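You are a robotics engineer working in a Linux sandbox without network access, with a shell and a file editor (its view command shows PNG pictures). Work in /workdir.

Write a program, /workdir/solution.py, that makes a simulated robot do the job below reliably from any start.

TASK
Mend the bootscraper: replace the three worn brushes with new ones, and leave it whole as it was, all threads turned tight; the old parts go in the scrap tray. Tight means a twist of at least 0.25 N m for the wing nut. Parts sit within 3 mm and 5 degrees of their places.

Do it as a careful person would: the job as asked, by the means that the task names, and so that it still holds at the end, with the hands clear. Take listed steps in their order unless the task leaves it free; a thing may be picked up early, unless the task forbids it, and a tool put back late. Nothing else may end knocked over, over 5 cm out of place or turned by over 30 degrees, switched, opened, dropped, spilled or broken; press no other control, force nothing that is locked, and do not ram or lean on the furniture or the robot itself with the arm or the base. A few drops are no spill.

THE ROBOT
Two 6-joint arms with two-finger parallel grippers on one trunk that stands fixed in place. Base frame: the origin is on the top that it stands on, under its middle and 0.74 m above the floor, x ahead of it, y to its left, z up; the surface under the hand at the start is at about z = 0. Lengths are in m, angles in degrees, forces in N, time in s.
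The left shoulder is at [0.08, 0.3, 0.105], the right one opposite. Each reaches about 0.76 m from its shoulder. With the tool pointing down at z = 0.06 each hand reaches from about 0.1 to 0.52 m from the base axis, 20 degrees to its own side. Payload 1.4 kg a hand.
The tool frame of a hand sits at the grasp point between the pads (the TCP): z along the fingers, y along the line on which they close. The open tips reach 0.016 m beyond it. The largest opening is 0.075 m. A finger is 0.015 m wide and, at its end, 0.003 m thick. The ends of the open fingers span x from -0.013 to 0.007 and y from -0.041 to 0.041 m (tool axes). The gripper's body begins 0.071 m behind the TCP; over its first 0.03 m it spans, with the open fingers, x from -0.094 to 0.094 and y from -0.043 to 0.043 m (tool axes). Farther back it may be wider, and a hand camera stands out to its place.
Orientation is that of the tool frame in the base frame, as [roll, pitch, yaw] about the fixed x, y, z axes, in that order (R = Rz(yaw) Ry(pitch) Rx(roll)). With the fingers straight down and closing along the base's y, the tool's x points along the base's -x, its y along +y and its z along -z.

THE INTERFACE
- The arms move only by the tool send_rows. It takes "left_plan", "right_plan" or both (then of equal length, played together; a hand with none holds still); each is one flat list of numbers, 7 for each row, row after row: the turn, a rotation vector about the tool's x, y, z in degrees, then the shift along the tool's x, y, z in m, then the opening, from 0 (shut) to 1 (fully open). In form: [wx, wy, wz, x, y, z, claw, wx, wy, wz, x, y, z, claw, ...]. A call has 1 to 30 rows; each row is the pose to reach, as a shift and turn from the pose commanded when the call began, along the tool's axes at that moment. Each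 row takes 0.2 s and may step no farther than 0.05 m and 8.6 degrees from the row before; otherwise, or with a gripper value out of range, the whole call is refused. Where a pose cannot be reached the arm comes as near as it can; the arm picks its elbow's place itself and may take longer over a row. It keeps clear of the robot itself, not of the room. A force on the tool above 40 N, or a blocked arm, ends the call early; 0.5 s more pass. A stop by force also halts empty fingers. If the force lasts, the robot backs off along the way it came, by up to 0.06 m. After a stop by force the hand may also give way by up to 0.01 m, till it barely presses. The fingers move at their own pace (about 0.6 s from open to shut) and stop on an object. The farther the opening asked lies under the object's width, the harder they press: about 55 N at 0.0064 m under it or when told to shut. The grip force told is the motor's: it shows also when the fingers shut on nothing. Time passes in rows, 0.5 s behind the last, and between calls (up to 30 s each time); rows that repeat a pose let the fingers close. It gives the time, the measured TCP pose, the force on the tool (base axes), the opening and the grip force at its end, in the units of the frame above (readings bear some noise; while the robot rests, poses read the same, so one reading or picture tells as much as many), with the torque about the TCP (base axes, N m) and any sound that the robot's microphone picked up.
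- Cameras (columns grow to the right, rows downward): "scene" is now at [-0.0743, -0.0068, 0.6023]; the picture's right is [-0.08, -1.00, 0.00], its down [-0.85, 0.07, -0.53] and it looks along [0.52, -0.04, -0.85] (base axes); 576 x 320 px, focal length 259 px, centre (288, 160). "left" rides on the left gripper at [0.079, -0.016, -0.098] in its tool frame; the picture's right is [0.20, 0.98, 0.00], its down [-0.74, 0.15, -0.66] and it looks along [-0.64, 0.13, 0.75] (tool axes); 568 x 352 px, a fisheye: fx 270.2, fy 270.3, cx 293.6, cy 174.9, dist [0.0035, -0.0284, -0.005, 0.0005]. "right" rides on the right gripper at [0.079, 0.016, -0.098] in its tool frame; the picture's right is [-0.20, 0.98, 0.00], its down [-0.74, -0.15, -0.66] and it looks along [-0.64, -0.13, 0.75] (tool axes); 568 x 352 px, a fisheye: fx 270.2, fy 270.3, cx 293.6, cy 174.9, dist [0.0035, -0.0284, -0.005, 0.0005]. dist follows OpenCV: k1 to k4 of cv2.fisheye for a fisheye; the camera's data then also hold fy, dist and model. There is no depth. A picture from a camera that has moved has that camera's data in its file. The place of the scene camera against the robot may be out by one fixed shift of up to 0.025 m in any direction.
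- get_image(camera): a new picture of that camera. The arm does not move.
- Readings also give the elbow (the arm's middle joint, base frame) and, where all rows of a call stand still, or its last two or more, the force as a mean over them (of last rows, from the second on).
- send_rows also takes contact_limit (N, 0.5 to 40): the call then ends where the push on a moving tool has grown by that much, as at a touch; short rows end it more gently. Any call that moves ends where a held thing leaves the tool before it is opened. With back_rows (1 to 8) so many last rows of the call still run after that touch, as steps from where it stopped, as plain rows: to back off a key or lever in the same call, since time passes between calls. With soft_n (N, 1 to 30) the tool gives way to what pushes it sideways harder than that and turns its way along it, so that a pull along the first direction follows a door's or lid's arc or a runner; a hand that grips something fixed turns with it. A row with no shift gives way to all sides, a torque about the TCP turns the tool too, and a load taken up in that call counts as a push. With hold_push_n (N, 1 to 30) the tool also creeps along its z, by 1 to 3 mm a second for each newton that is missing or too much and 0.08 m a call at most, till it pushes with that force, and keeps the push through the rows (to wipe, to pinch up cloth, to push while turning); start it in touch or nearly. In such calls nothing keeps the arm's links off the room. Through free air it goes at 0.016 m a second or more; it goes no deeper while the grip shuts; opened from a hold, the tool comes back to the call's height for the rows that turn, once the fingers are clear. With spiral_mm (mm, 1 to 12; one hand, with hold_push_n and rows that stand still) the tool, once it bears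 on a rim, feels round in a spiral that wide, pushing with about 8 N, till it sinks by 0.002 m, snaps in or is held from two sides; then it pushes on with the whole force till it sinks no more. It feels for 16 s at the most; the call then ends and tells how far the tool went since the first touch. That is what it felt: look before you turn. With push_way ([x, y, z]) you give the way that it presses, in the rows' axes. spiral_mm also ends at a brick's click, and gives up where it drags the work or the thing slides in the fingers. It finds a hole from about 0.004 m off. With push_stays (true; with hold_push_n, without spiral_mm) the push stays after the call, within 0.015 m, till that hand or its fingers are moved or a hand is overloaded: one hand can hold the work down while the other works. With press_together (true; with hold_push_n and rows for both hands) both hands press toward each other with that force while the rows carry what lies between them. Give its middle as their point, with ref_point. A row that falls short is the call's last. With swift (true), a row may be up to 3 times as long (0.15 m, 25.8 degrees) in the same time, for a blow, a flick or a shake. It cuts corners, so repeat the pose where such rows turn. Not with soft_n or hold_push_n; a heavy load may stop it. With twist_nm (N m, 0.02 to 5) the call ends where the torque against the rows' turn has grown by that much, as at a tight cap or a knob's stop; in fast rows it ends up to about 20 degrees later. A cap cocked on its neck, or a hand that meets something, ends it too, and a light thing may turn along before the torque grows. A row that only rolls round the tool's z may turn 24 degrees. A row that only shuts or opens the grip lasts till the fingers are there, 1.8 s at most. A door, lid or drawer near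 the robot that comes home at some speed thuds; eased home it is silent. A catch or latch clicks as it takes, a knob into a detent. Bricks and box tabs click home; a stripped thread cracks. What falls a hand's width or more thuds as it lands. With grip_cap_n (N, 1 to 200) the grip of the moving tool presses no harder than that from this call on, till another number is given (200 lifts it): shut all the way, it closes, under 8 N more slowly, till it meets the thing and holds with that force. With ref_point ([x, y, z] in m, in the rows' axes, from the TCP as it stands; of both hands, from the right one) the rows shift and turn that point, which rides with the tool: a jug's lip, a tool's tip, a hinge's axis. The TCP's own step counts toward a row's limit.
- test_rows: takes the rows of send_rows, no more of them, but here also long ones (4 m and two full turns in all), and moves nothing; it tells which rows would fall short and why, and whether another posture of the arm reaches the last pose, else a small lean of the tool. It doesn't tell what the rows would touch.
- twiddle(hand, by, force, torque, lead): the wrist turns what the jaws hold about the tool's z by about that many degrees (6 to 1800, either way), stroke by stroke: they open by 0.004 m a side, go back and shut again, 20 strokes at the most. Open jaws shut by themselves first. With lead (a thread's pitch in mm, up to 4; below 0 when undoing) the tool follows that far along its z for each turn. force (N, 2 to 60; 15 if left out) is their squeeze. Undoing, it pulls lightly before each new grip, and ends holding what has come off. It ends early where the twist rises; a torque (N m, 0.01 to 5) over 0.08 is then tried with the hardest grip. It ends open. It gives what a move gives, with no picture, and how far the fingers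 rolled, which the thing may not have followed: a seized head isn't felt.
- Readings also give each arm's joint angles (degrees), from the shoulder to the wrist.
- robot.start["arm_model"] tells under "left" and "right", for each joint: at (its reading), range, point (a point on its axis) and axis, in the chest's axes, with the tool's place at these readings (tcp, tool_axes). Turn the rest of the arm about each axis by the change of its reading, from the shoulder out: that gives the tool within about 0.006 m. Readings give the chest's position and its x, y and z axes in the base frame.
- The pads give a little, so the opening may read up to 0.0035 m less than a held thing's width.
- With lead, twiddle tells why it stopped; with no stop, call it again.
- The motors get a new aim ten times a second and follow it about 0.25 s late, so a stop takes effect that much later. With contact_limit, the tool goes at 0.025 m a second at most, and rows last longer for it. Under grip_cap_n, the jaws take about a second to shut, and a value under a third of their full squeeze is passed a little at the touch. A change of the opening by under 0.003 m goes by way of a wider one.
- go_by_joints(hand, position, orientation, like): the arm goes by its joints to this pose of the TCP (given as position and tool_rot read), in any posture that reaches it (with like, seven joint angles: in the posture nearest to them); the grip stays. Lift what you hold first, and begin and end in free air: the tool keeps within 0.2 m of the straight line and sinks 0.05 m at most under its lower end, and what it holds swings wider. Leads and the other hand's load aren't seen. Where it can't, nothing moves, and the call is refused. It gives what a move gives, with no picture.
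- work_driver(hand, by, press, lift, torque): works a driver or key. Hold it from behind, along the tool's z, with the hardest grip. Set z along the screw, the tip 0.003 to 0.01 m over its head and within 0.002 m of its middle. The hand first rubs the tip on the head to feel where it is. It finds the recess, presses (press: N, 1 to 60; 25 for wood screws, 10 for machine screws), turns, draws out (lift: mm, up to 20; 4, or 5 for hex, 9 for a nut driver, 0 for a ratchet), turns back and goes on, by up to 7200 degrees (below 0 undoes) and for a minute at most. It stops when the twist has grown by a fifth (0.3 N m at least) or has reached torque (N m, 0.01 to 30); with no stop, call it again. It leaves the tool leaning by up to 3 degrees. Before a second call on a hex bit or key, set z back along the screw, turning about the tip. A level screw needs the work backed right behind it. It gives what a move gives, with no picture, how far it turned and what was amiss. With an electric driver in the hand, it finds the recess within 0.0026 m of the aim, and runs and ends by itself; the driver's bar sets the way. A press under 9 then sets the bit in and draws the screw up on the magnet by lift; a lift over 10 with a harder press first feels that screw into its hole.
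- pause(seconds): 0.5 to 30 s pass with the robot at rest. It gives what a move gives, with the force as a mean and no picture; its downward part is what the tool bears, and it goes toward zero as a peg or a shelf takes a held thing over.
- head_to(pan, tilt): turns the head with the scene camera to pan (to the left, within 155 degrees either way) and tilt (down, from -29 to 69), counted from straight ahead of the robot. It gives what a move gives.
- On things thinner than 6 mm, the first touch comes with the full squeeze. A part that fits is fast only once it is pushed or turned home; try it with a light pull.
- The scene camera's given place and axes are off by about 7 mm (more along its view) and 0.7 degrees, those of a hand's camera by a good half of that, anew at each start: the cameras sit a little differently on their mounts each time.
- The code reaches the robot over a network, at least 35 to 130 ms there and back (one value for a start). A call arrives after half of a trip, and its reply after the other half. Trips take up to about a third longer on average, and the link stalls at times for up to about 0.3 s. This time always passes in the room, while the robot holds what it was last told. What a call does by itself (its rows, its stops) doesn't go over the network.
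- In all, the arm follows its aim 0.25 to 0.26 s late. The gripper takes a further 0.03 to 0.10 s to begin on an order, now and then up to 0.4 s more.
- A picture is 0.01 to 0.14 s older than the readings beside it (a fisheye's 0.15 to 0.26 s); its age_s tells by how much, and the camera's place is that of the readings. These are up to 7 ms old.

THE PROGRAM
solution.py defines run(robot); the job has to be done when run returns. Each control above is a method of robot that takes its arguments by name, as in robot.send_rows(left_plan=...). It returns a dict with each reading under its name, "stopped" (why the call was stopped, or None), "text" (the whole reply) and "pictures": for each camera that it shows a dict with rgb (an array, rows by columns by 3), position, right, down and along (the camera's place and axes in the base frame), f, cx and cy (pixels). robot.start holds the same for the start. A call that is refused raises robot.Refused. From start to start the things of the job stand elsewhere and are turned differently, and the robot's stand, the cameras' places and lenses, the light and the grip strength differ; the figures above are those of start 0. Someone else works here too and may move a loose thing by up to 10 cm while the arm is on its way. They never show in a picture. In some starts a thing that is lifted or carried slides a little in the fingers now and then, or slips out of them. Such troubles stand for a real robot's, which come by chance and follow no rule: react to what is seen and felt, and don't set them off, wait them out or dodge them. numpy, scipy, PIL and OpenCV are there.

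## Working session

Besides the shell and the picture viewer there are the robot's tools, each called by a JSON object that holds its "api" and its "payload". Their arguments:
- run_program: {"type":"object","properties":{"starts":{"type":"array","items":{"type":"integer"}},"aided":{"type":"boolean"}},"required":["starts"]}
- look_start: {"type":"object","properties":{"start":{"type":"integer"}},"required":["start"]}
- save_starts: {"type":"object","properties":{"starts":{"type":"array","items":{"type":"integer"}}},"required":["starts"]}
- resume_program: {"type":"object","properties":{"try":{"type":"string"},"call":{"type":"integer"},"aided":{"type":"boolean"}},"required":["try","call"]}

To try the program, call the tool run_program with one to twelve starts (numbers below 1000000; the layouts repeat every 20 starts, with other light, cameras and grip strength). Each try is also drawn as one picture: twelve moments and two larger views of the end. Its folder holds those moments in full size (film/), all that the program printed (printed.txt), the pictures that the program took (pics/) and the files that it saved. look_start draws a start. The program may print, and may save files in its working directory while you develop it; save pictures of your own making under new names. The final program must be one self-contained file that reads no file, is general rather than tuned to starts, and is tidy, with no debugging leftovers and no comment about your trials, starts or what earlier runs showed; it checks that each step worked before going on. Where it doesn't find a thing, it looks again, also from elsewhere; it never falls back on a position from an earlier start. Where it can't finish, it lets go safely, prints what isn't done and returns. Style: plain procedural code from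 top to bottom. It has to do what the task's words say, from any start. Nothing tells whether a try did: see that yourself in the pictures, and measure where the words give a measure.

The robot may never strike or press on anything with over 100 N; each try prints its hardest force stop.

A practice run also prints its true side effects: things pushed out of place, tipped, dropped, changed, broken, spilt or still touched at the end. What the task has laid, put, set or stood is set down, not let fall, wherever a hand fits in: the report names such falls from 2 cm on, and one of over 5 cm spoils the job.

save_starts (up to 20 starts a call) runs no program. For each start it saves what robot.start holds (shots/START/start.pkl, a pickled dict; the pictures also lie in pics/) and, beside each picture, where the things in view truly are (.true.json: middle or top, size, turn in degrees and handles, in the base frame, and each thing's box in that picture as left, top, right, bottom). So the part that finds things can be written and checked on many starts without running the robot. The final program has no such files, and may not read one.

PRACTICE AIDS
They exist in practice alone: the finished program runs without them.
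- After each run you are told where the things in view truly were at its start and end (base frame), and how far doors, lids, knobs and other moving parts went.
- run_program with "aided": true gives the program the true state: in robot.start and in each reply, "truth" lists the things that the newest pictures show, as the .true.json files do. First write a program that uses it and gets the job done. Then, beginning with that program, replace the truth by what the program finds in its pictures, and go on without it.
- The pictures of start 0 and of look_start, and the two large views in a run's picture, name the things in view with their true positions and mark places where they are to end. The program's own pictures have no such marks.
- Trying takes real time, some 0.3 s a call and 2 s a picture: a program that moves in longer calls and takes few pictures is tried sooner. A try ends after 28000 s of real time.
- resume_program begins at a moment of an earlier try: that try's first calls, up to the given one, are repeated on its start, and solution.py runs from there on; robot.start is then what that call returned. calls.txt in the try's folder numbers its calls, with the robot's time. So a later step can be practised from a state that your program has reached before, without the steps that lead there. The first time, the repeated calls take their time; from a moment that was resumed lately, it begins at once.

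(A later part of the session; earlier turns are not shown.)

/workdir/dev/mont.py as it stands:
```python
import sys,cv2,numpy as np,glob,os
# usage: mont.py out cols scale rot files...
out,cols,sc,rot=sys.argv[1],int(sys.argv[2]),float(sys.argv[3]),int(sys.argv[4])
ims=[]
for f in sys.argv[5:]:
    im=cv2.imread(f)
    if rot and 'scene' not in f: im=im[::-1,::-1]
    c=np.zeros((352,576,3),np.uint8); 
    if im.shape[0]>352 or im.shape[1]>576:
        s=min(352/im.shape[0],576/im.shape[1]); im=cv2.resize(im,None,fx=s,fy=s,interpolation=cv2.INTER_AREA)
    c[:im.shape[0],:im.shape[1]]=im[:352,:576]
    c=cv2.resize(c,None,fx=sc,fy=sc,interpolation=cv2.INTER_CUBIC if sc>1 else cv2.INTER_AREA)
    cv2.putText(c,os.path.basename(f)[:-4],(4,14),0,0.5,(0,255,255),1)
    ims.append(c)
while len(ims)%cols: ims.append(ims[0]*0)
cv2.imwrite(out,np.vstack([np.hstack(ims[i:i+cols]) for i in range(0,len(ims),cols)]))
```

View /workdir/pics/m.png

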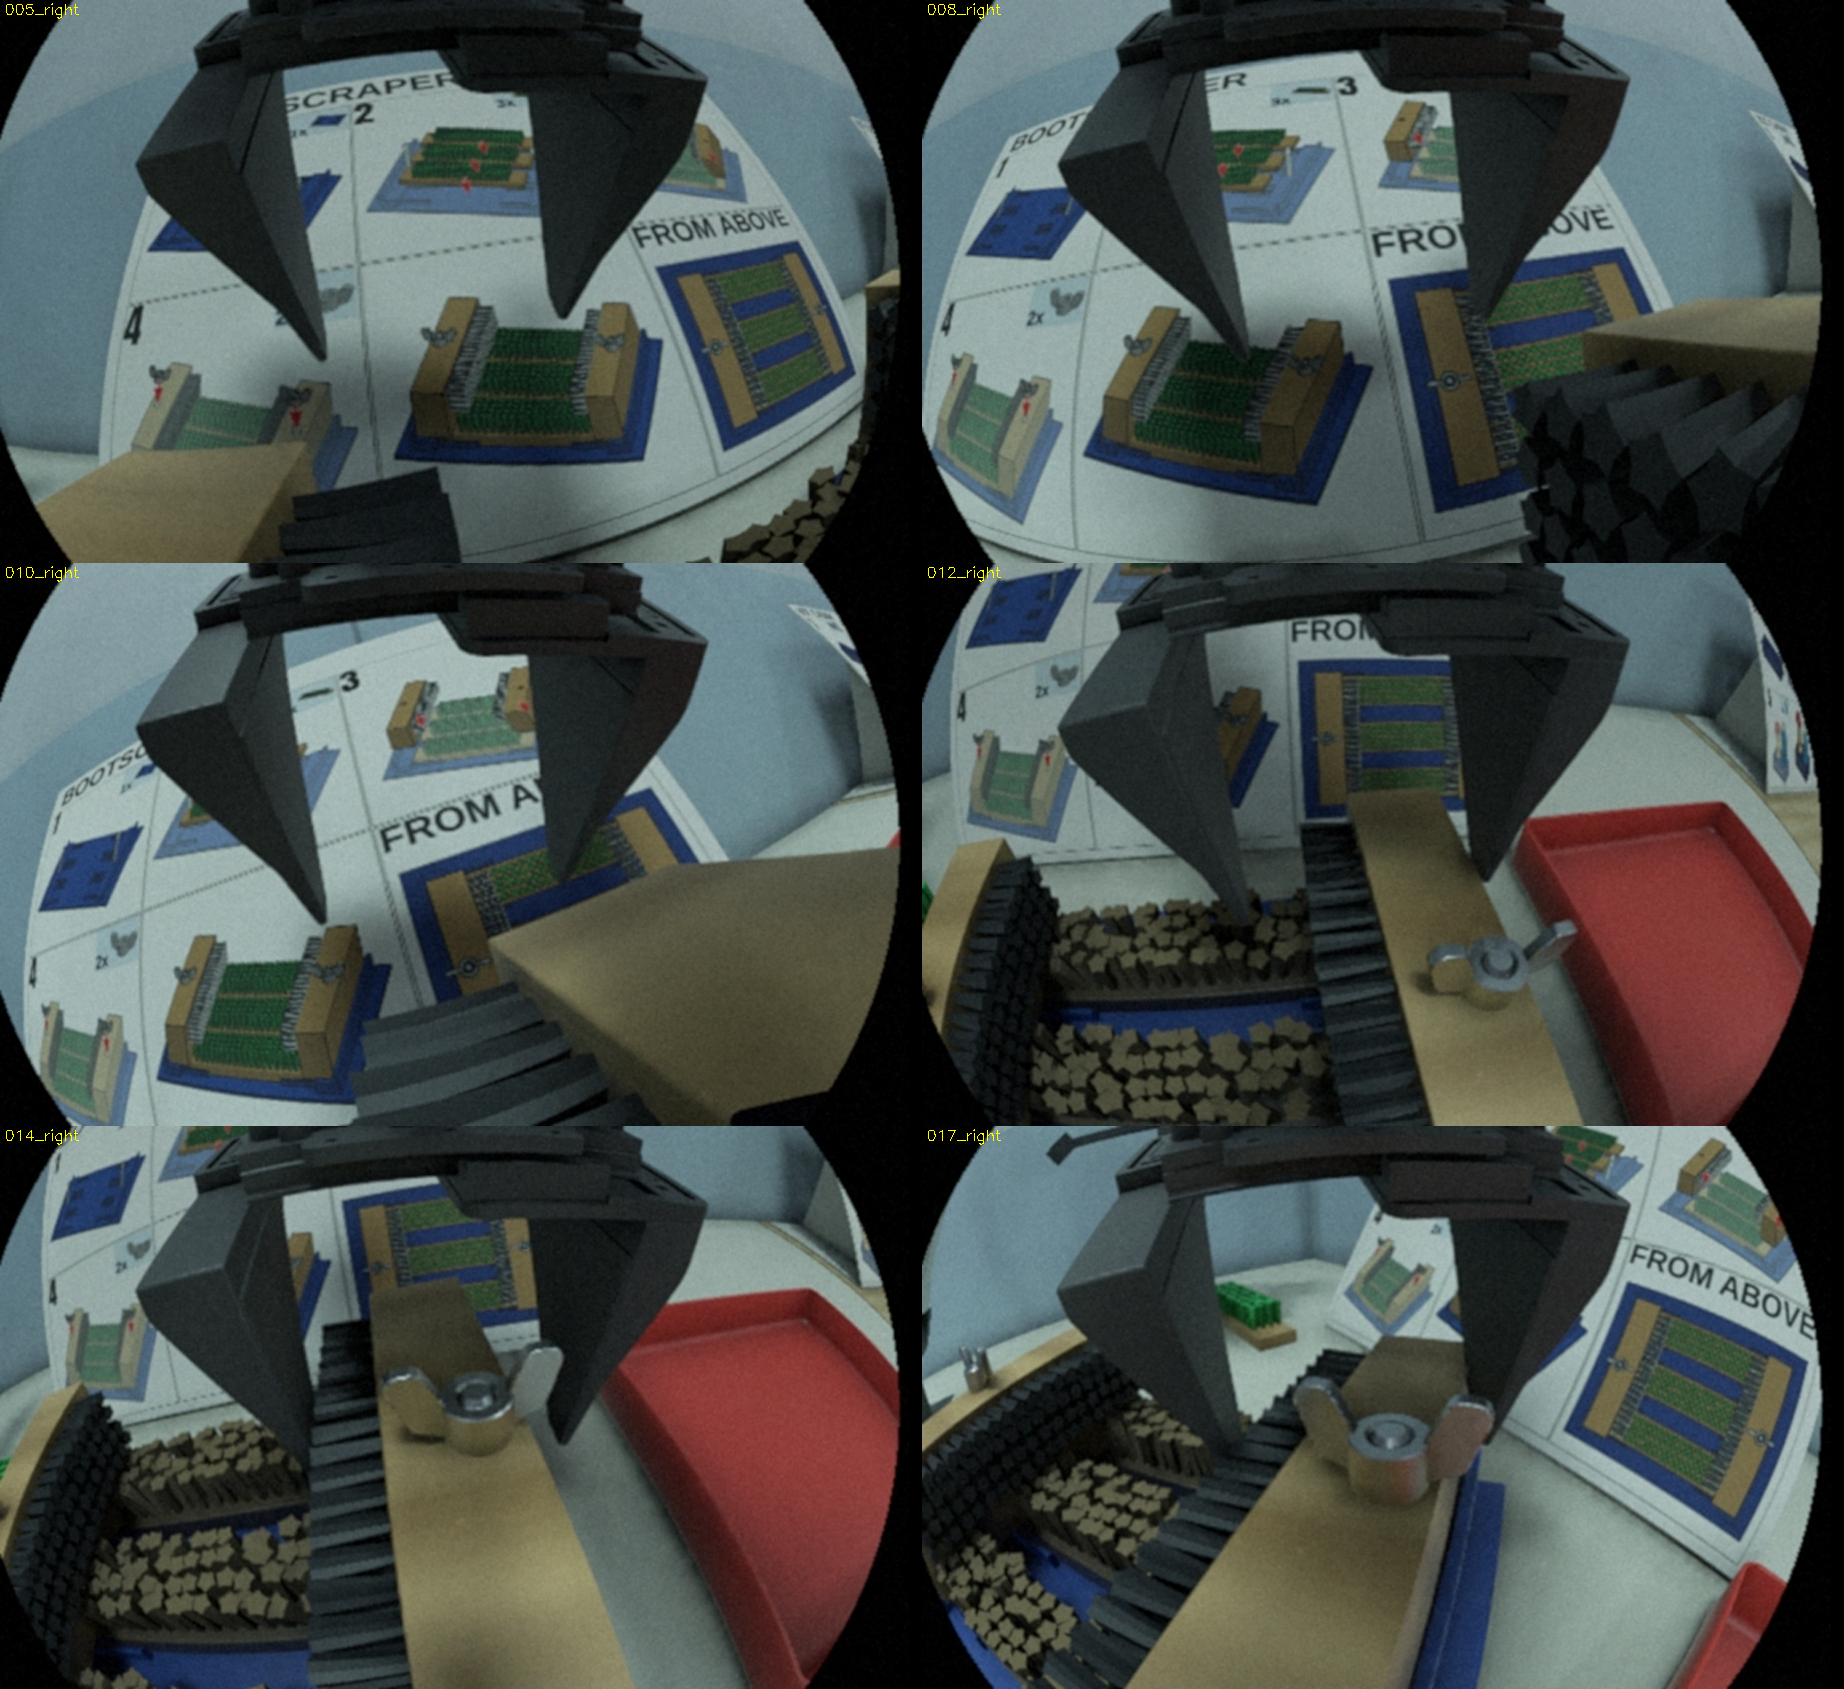

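View /workdir/pics/m2.png

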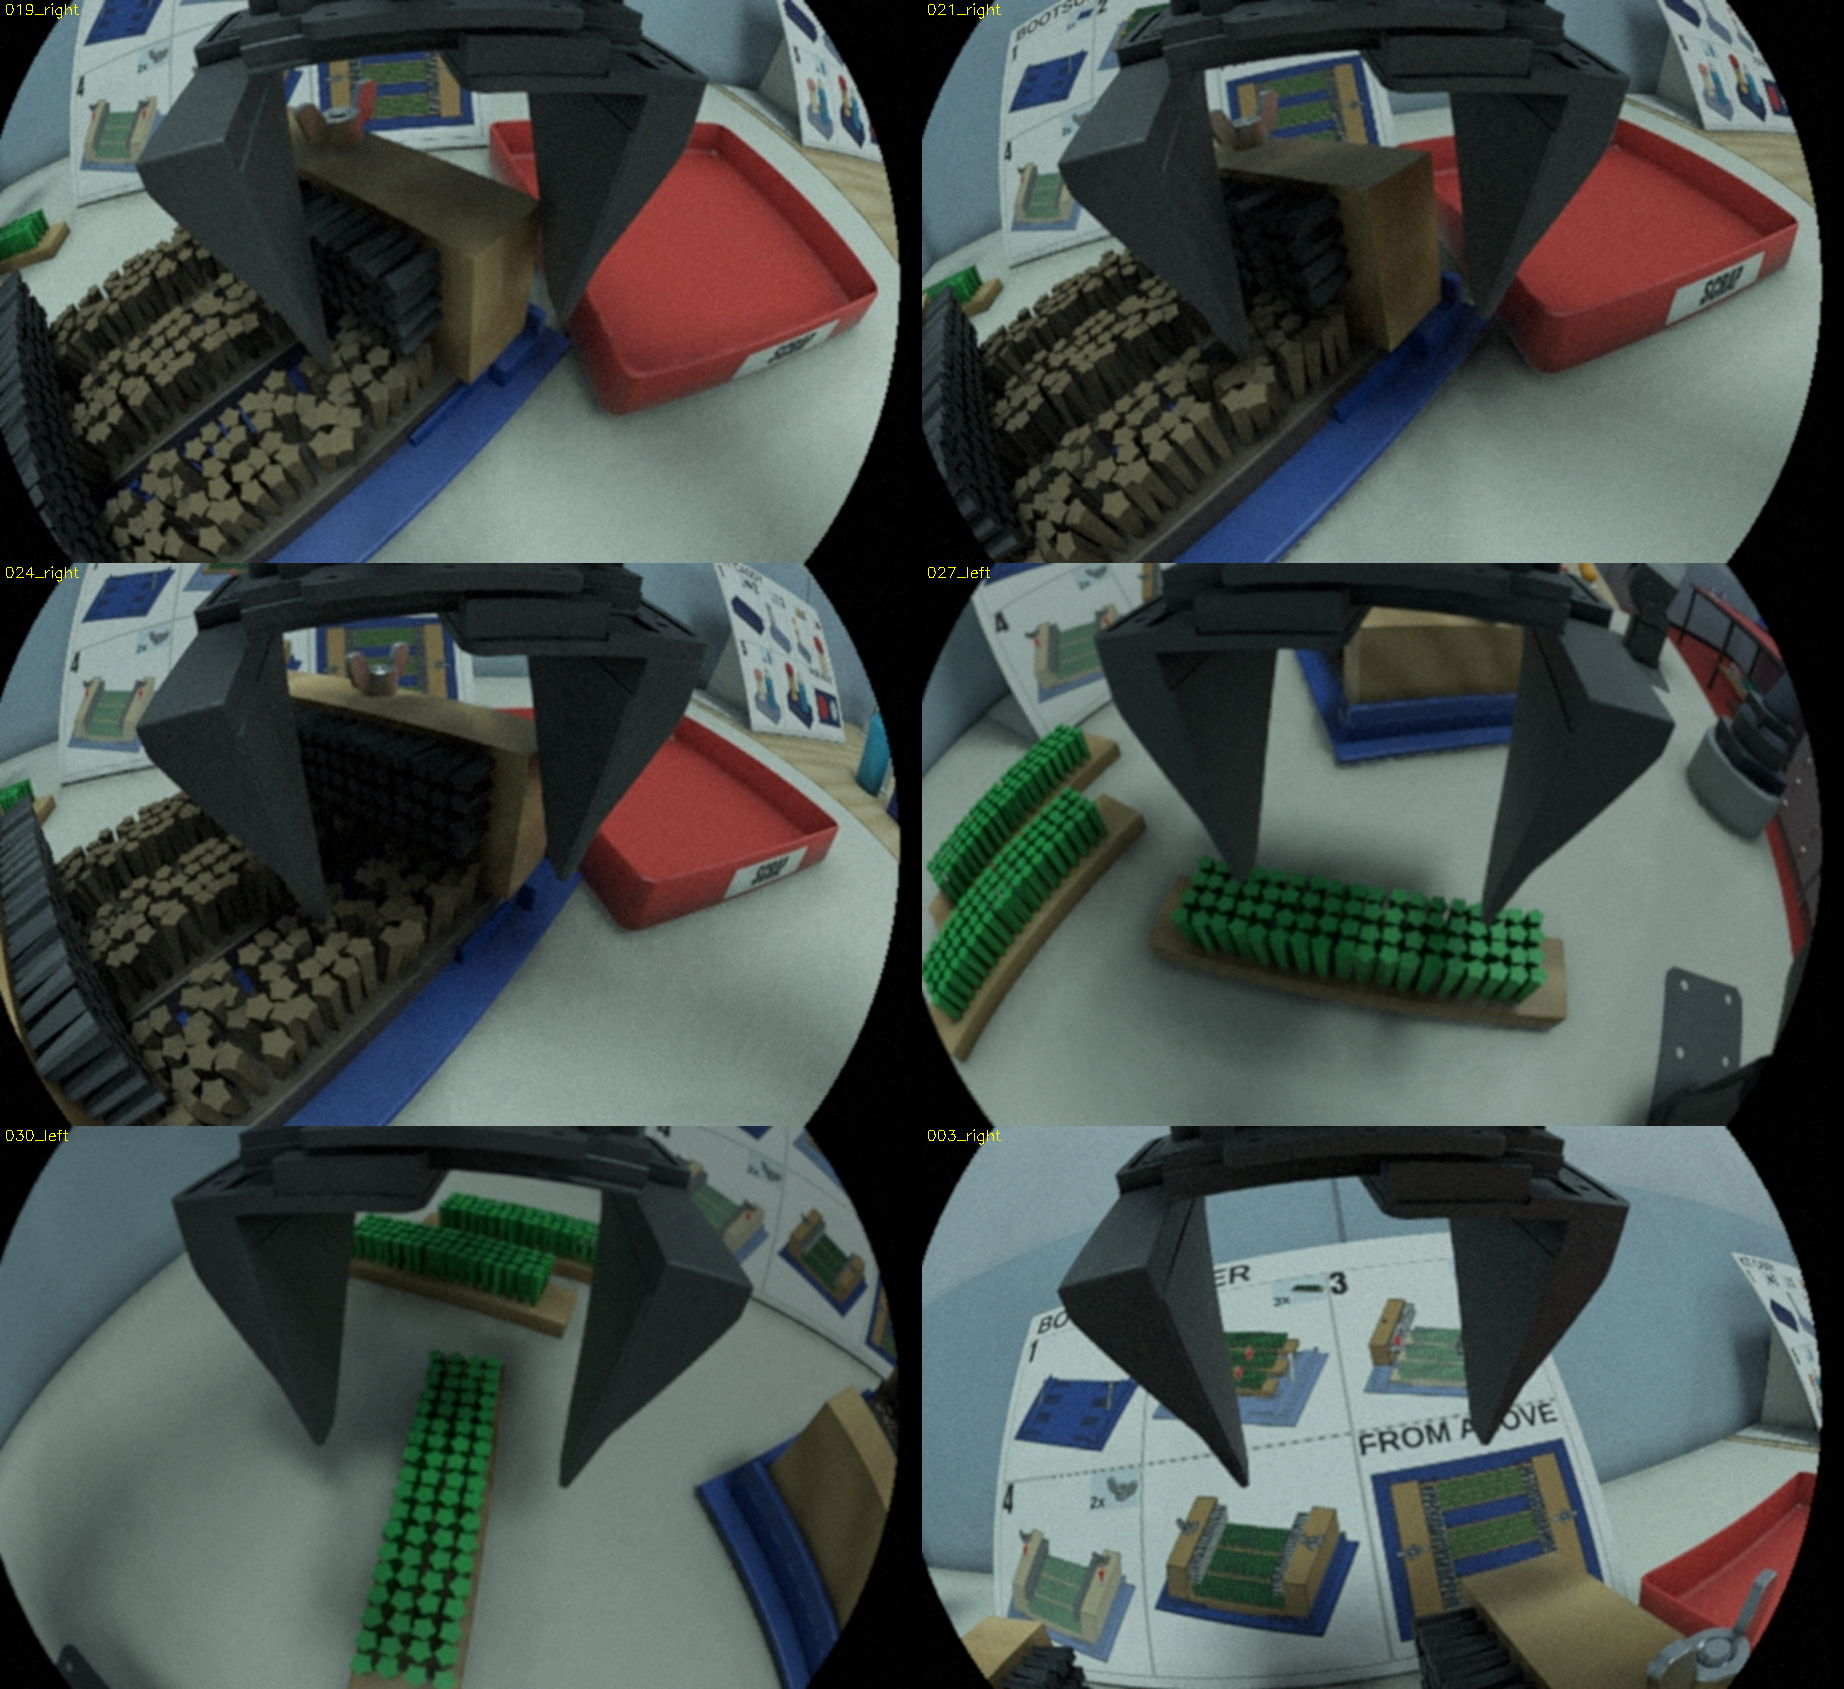

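```bash
cd /workdir; cat > dev/kin.py <<'EOF'
import numpy as np,pickle
from scipy.spatial.transform import Rotation as Rot
def rv(v):
    t=np.linalg.norm(v)
    if t<1e-12: return np.eye(3)
    k=v/t; K=np.array([[0,-k[2],k[1]],[k[2],0,-k[0]],[-k[1],k[0],0]])
    return np.eye(3)+np.sin(t)*K+(1-np.cos(t))*K@K
S=pickle.load(open('/workdir/shots/0/start.pkl','rb'))
AM=S['arm_model']; CH=np.array(S['chest position'])
IDX=[0,1,3,4,5,6]
def fk(h,q):
    m=AM[h]; R=np.eye(3); t=np.zeros(3); J=[]
    for k,i in enumerate(IDX):
        a=np.array(m['axis'][i]); p=np.array(m['point'][i])
        J.append((R@a,R@p+t))
        Ri=rv(a*np.radians(q[k]-m['at'][i]))
        t=t+R@(p-Ri@p); R=R@Ri
    P=R@np.array(m['tcp'])+t
    Jm=np.array([np.r_[np.cross(a,P-p),a] for a,p in J]).T
    return P+CH,R@np.array(m['tool_axes']).T,Jm
def ik(h,p,R,q0=None):
    m=AM[h]; q=np.array([m['at'][i] for i in IDX]) if q0 is None else np.array(q0,float)
    if q0 is None:
        az=np.degrees(np.arctan2(p[1]-m['point'][0][1],p[0]-0.06)); q[0]=az*m['axis'][0][2]
    for it in range(60):
        P,Rc,J=fk(h,q)
        e=np.r_[p-P,Rot.from_matrix(R@Rc.T).as_rotvec()]
        if np.abs(e).max()<1e-5: break
        d=np.linalg.solve(J.T@J+1e-5*np.eye(6),J.T@e)
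        d*=min(1,0.4/np.abs(d).max()); q+=np.degrees(d)
    rg=np.array([m['range'][i] for i in IDX])
    marg=np.minimum(q-rg[:,0],rg[:,1]-q)
    return q,(marg.min() if np.abs(e).max()<1e-3 else -99),marg
def down(yaw=0,pitch=0,roll=0):
    return Rot.from_euler('z',yaw,degrees=True).as_matrix()@Rot.from_euler('y',-pitch,degrees=True).as_matrix()@Rot.from_euler('x',roll,degrees=True).as_matrix()@np.diag([-1.,1,-1])
if __name__=='__main__':
    for pitch in (0,5,10,15,20,25,30,40):
        row=[]
        for z in (0.0,0.02,0.04,0.06,0.08,0.1,0.11,0.12,0.14,0.16,0.18,0.2,0.24):
            ok=[r for r in np.arange(0.06,0.75,0.005) if ik('right',np.array([0.06+r,-0.3,z]),down(0,pitch))[1]>0]
            row.append(f'{z:.2f}:{min(ok):.2f}-{max(ok):.3f}' if ok else f'{z:.2f}:-')
        print(pitch,' '.join(row))
EOF
python3 dev/kin.py; python3 -c "
import pickle
for s in range(20):
    d=pickle.load(open(f'shots/{s}/start.pkl','rb')); print(s,d['left_position'],d['right_position'],d['left_tool_rot'],d['head pan, tilt'],d['pictures']['scene']['position'],d['pictures']['scene']['f'],d['pictures']['left']['f'],d['pictures']['left']['cx'],d['pictures']['left']['dist'],d['arm_model']['left']['point'][0],d['chest position'])
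"
```

```text
0 0.00:0.06-0.470 0.02:0.06-0.465 0.04:0.06-0.455 0.06:0.06-0.440 0.08:0.06-0.430 0.10:0.06-0.410 0.11:0.06-0.400 0.12:0.06-0.390 0.14:0.09-0.360 0.16:0.13-0.320 0.18:0.22-0.230 0.20:- 0.24:-
5 0.00:0.06-0.495 0.02:0.06-0.485 0.04:0.06-0.480 0.06:0.06-0.470 0.08:0.06-0.455 0.10:0.06-0.440 0.11:0.06-0.435 0.12:0.06-0.425 0.14:0.08-0.400 0.16:0.11-0.375 0.18:0.15-0.335 0.20:- 0.24:-
10 0.00:0.06-0.515 0.02:0.06-0.510 0.04:0.06-0.500 0.06:0.06-0.490 0.08:0.06-0.480 0.10:0.06-0.470 0.11:0.06-0.465 0.12:0.06-0.455 0.14:0.07-0.440 0.16:0.09-0.415 0.18:0.12-0.385 0.20:0.16-0.345 0.24:-
15 0.00:0.06-0.535 0.02:0.06-0.530 0.04:0.06-0.525 0.06:0.06-0.515 0.08:0.06-0.505 0.10:0.06-0.495 0.11:0.06-0.490 0.12:0.06-0.485 0.14:0.06-0.470 0.16:0.08-0.450 0.18:0.10-0.430 0.20:0.13-0.400 0.24:-
20 0.00:0.06-0.555 0.02:0.06-0.550 0.04:0.06-0.545 0.06:0.06-0.535 0.08:0.06-0.530 0.10:0.06-0.520 0.11:0.06-0.515 0.12:0.06-0.510 0.14:0.06-0.495 0.16:0.07-0.480 0.18:0.09-0.465 0.20:0.11-0.440 0.24:0.18-0.375
25 0.00:0.06-0.580 0.02:0.06-0.575 0.04:0.06-0.565 0.06:0.06-0.560 0.08:0.06-0.550 0.10:0.06-0.540 0.11:0.06-0.535 0.12:0.06-0.530 0.14:0.06-0.520 0.16:0.07-0.505 0.18:0.08-0.490 0.20:0.10-0.475 0.24:0.14-0.425
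30 0.00:0.07-0.600 0.02:0.06-0.595 0.04:0.06-0.590 0.06:0.06-0.580 0.08:0.06-0.575 0.10:0.06-0.565 0.11:0.06-0.560 0.12:0.06-0.555 0.14:0.06-0.545 0.16:0.06-0.530 0.18:0.07-0.515 0.20:0.08-0.500 0.24:0.12-0.465
40 0.00:0.11-0.645 0.02:0.10-0.640 0.04:0.09-0.635 0.06:0.08-0.630 0.08:0.06-0.620 0.10:0.06-0.610 0.11:0.06-0.605 0.12:0.06-0.605 0.14:0.06-0.590 0.16:0.06-0.580 0.18:0.06-0.570 0.20:0.06-0.555 0.24:0.08-0.520
0 [0.3967, 0.295, 0.1131] [0.3971, -0.2948, 0.1193] [-179.4, -1.0, -179.9] [-4.6, 58.3] [-0.0743 -0.0068  0.6023] 258.7 270.2 293.6 [ 0.0035 -0.0284 -0.005   0.0005] [0.06, 0.3, -0.0409] [0.0001, -0.0, 0.1051]
1 [0.3962, 0.2954, 0.1134] [0.399, -0.2957, 0.1191] [-179.6, -1.0, -179.9] [-9.7, 56.3] [-0.0722 -0.0151  0.6054] 254.1 270.2 293.6 [ 0.0035 -0.0284 -0.005   0.0005] [0.06, 0.3, -0.0409] [0.0001, -0.0, 0.1051]
2 [0.3974, 0.2948, 0.1143] [0.3947, -0.2961, 0.1209] [-179.5, -0.8, -179.9] [0.4, 59.6] [-7.610e-02  6.000e-04  6.005e-01] 200.9 270.2 293.6 [ 0.0035 -0.0284 -0.005   0.0005] [0.06, 0.3, -0.0409] [-0.0, 0.0, 0.1052]
3 [0.3982, 0.2948, 0.1126] [0.3969, -0.2956, 0.1195] [-179.4, -0.6, -180.0] [28.6, 58.2] [-0.0843  0.0413  0.6025] 234.6 270.2 293.6 [ 0.0035 -0.0284 -0.005   0.0005] [0.06, 0.3, -0.0409] [-0.0001, 0.0002, 0.105]
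4 [0.396, 0.2955, 0.1133] [0.3975, -0.2956, 0.1195] [-179.6, -1.2, -179.8] [4.0, 52.9] [-0.0661  0.0065  0.6108] 250.6 270.2 293.6 [ 0.0035 -0.0284 -0.005   0.0005] [0.06, 0.3, -0.0409] [0.0001, 0.0, 0.105]
5 [0.3978, 0.2952, 0.1145] [0.3971, -0.295, 0.1266] [-179.6, -0.8, -179.8] [-1.5, 56.4] [-0.0711 -0.0024  0.6052] 227.1 270.2 293.6 [ 0.0035 -0.0284 -0.005   0.0005] [0.06, 0.3, -0.0409] [0.0001, -0.0001, 0.1049]
6 [0.3963, 0.2952, 0.1125] [0.3984, -0.2952, 0.1186] [-179.5, -1.0, -179.8] [-17.7, 65.1] [-0.0889 -0.0226  0.5929] 203.5 270.2 293.6 [ 0.0035 -0.0284 -0.005   0.0005] [0.06, 0.3, -0.0409] [0.0001, 0.0, 0.105]
7 [0.3966, 0.2961, 0.1125] [0.397, -0.2959, 0.1189] [-179.7, -0.9, -179.8] [-11.7, 49.6] [-0.0632 -0.02    0.6164] 248.0 270.2 293.6 [ 0.0035 -0.0284 -0.005   0.0005] [0.06, 0.3, -0.0409] [0.0001, 0.0001, 0.1049]
8 [0.393, 0.2967, 0.1092] [0.3979, -0.2958, 0.1266] [-179.9, -1.8, -179.7] [17.2, 50.4] [-0.0665  0.0289  0.615 ] 265.5 270.2 293.6 [ 0.0035 -0.0284 -0.005   0.0005] [0.06, 0.3, -0.0409] [0.0001, 0.0, 0.1048]
9 [0.3983, 0.2955, 0.1135] [0.3979, -0.295, 0.1195] [-179.5, -0.7, -179.9] [-12.7, 52.2] [-0.0671 -0.021   0.612 ] 199.5 270.2 293.6 [ 0.0035 -0.0284 -0.005   0.0005] [0.06, 0.3, -0.0409] [0.0001, -0.0, 0.1051]
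10 [0.3968, 0.2948, 0.1124] [0.3969, -0.2954, 0.119] [-179.5, -0.9, -180.0] [3.2, 63.2] [-0.0823  0.0043  0.5954] 210.6 270.2 293.6 [ 0.0035 -0.0284 -0.005   0.0005] [0.06, 0.3, -0.0409] [0.0, 0.0001, 0.1053]
11 [0.3986, 0.2952, 0.1059] [0.3981, -0.2955, 0.1189] [-179.6, -0.5, -179.8] [-1.4, 57.0] [-0.0719 -0.0023  0.6044] 258.0 270.2 293.6 [ 0.0035 -0.0284 -0.005   0.0005] [0.06, 0.3, -0.0409] [-0.0, 0.0, 0.1048]
12 [0.3945, 0.2953, 0.1179] [0.3948, -0.2956, 0.1211] [-179.5, -1.4, -179.8] [18.6, 51.1] [-0.0683  0.0309  0.6139] 248.9 270.2 293.6 [ 0.0035 -0.0284 -0.005   0.0005] [0.06, 0.3, -0.0409] [-0.0, 0.0002, 0.105]
13 [0.3947, 0.296, 0.1142] [0.3965, -0.2957, 0.1206] [-179.8, -1.4, -179.8] [-11.5, 59.4] [-0.0774 -0.0167  0.6007] 207.9 270.2 293.6 [ 0.0035 -0.0284 -0.005   0.0005] [0.06, 0.3, -0.0409] [-0.0, 0.0001, 0.1048]
14 [0.3969, 0.2954, 0.1131] [0.398, -0.2953, 0.1195] [-179.6, -1.0, -179.8] [-4.8, 54.0] [-0.0677 -0.0078  0.609 ] 204.6 270.2 293.6 [ 0.0035 -0.0284 -0.005   0.0005] [0.06, 0.3, -0.0409] [0.0, -0.0, 0.1052]
15 [0.3919, 0.2955, 0.1142] [0.3968, -0.2957, 0.1195] [-179.6, -2.1, -179.8] [-3.9, 57.3] [-0.0726 -0.006   0.6039] 237.5 270.2 293.6 [ 0.0035 -0.0284 -0.005   0.0005] [0.06, 0.3, -0.0409] [-0.0001, 0.0, 0.1049]
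16 [0.3983, 0.2952, 0.1091] [0.399, -0.2951, 0.1192] [-179.6, -0.7, 180.0] [6.6, 64.2] [-0.0844  0.0086  0.594 ] 195.7 270.2 293.6 [ 0.0035 -0.0284 -0.005   0.0005] [0.06, 0.3, -0.0409] [-0.0002, 0.0, 0.1051]
17 [0.3966, 0.2954, 0.1119] [0.3968, -0.2954, 0.119] [-179.5, -1.1, -179.9] [8.3, 48.4] [-0.0606  0.0144  0.6185] 199.3 270.2 293.6 [ 0.0035 -0.0284 -0.005   0.0005] [0.06, 0.3, -0.0409] [-0.0, -0.0, 0.105]
18 [0.3968, 0.2949, 0.1129] [0.3967, -0.2955, 0.1197] [-179.5, -1.0, 180.0] [-3.1, 61.9] [-0.0801 -0.0044  0.5971] 241.7 270.2 293.6 [ 0.0035 -0.0284 -0.005   0.0005] [0.06, 0.3, -0.0409] [0.0001, 0.0, 0.105]
19 [0.3966, 0.2952, 0.1133] [0.3985, -0.2952, 0.1193] [-179.6, -1.0, -179.9] [-8.6, 60.9] [-0.0791 -0.0123  0.5986] 256.6 270.2 293.6 [ 0.0035 -0.0284 -0.005   0.0005] [0.06, 0.3, -0.0409] [0.0001, 0.0001, 0.1049]
```

```bash
cd /workdir
cat > dev/lib1.py <<'EOF'
import numpy as np, cv2, pickle
from scipy.spatial.transform import Rotation as Rot
IDX=[0,1,3,4,5,6]
G={}
LOG=[]
def rv(v):
    t=np.linalg.norm(v)
    if t<1e-12: return np.eye(3)
    k=np.asarray(v)/t; K=np.array([[0,-k[2],k[1]],[k[2],0,-k[0]],[-k[1],k[0],0]])
    return np.eye(3)+np.sin(t)*K+(1-np.cos(t))*K@K
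def vr(R): return Rot.from_matrix(R).as_rotvec()
def rpy(a): return Rot.from_euler('xyz',a,degrees=True).as_matrix()
def meas(r,h): return np.array(r[h+'_position']), rpy(r[h+'_tool_rot'])
def down(yaw=0,pitch=0,roll=0):
    return rv([0,0,np.radians(yaw)])@rv([0,-np.radians(pitch),0])@rv([np.radians(roll),0,0])@np.diag([-1.,1,-1])
def fk(h,q):
    m=G['am'][h]; R=np.eye(3); t=np.zeros(3); J=[]
    for k,i in enumerate(IDX):
        a=np.array(m['axis'][i]); p=np.array(m['point'][i])
        J.append((R@a,R@p+t))
        Ri=rv(a*np.radians(q[k]-m['at'][i]))
        t=t+R@(p-Ri@p); R=R@Ri
    P=R@np.array(m['tcp'])+t
    Jm=np.array([np.r_[np.cross(a,P-p),a] for a,p in J]).T
    return P+G['ch'],R@np.array(m['tool_axes']).T,Jm
def ik(h,p,R):
    m=G['am'][h]; q=np.array([m['at'][i] for i in IDX])
    q=np.array([0,25,76,79,90,0.])
    az=np.degrees(np.arctan2(p[1]-m['point'][0][1],p[0]-0.06)); q[0]=az*m['axis'][0][2]
    for it in range(60):
        P,Rc,J=fk(h,q)
        e=np.r_[p-P,vr(R@Rc.T)]
        if np.abs(e).max()<1e-4: break
        d=np.linalg.solve(J.T@J+1e-5*np.eye(6),J.T@e)
        d*=min(1,0.4/np.abs(d).max()); q+=np.degrees(d)
    rg=np.array([m['range'][i] for i in IDX])
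    marg=np.minimum(q-rg[:,0],rg[:,1]-q)
    return q,(marg.min() if np.abs(e).max()<1e-3 else -99)
def leaned(h,p,R,marg=1.5):
    s=np.array(G['am'][h]['point'][0]); d=np.array([p[0]-s[0],p[1]-s[1],0]); ax=np.cross(d/np.linalg.norm(d),[0,0,1])
    for a in range(0,60):
        R2=rv(ax*np.radians(a))@R
        if ik(h,np.array(p),R2)[1]>marg: return R2
    raise RuntimeError('unreachable %s'%p)
def init(robot):
    G['robot']=robot; G['last']=robot.start
    G['am']=robot.start.get('arm_model') or AM0; G['ch']=np.array([0,0,0.105])
    for h in('left','right'):
        p,R=meas(robot.start,h); G[h]=[p,R,min(1,robot.start[h+'_finger_gap']/0.0749)]
def play(h,poses,quiet=False,**kw):
    for i in range(0,len(poses),30):
        p0,R0,_=G[h]; rows=[]
        for p,R,g in poses[i:i+30]: rows+=list(np.degrees(vr(R0.T@R)))+list(R0.T@(p-p0))+[g]
        r=G['robot'].send_rows(**{h+'_plan':[float(x) for x in rows]},**kw); G['last']=r
        G[h]=[p,R,g]; pm,Rm=meas(r,h)
        odd=[(k,v) for k,v in r.items() if 'reach' in k or 'sound' in k]
        if not quiet: print(h,'cmd',p.round(4),'err',((pm-p)*1000).round(1),np.degrees(vr(Rm@R.T)).round(1),'F',r[h+'_ft_force'],'M',r[h+'_moment'],'gap',r[h+'_finger_gap'],r[h+'_gripper_force'],'t',r['time_s'],r['stopped'] or '',odd or '')
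        if r['stopped'] or any('reach' in k for k in r):
            G[h]=[pm,Rm,g]; break
    return r
def move(h,p=None,R=None,g=None,step=0.04,astep=8,hold=0,**kw):
    p0,R0,g0=G[h]
    p=p0 if p is None else np.array(p,float); R=R0 if R is None else R; g=g0 if g is None else g
    w=vr(R0.T@R)
    n=int(max(1,np.ceil(np.linalg.norm(p-p0)/step),np.ceil(np.degrees(np.linalg.norm(w))/astep)))
    return play(h,[(p0+(p-p0)*min(1,i/n),R0@rv(w*min(1,i/n)),g) for i in range(1,n+1+hold)],**kw)
def swing(h,p,R,g=None,**kw):
    p0,R0,g0=G[h]; g=g0 if g is None else g; p=np.array(p,float)
    R=leaned(h,p,R); q0,_=ik(h,p0,R0); q1,_=ik(h,p,R)
    n=int(max(1,np.ceil(np.linalg.norm(p-p0)/0.035),np.ceil(np.degrees(np.linalg.norm(vr(R0.T@R)))/7),np.ceil(np.abs(q1-q0).max()/7)))
    return play(h,[fk(h,q0+(q1-q0)*i/n)[:2]+(g,) for i in range(1,n+1)],**kw)
def snap(cam,tag=''):
    r=G['robot'].get_image(camera=cam)
    LOG.append(dict(tag=tag,cam=cam,pic=r['pictures'][cam],truth=r.get('truth'),read={k:v for k,v in G['last'].items() if k not in('pictures','arm_model')}))
    return r['pictures'][cam]
def dump(): pickle.dump(LOG,open('log.pkl','wb'))
EOF
cat > dev/e2.py <<'EOF'
def run(robot):
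    init(robot)
    b=[t for t in robot.start['truth'] if t['name']=='bootscraper base'][0]['centre']; bx,by=b[:2]
    try:
      for h,s in(('right',-1),('left',1)):
        move(h,G[h][0]+[-0.03,0,0.03],leaned(h,G[h][0]+[-0.03,0,0.03],down(0,5)))
        swing(h,[0.36,0.3*s,0.17],down(0))
        for (x,y,z,yaw) in [(-0.03,0.10,0.15,0),(0,0.10,0.14,0),(-0.06,0.10,0.15,0),(-0.1,0.08,0.15,0),(-0.1,0.0,0.16,0),(-0.05,0.0,0.16,0),(0,0,0.16,0),(-0.03,0,0.16,30),(0,0.03,0.16,60),(0,0.06,0.15,90),(0,0.1,0.14,90),(0,0.15,0.14,90),(-0.06,0.15,0.14,60),(-0.1,0.15,0.14,40),(-0.1,0.1,0.14,-20),(-0.03,0.1,0.14,-50),(-0.15,0.1,0.14,0),(-0.15,0.1,0.09,0),(-0.15,0.02,0.09,0),(-0.15,0.02,0.17,0)]:
            swing(h,[bx+x,by+s*y,z],down(-s*yaw)); robot.pause(seconds=0.5); snap(h)
        swing(h,[0.25,0.33*s,0.17],down(0)); snap(h)
        move(h,g=0.5,hold=4); snap(h); move(h,g=0.2,hold=4); snap(h); move(h,g=0,hold=4); snap(h); move(h,g=1,hold=4)
      snap('scene')
    finally: dump()
EOF
cat dev/lib1.py dev/e2.py > solution.py
```

```text
(no output)
```

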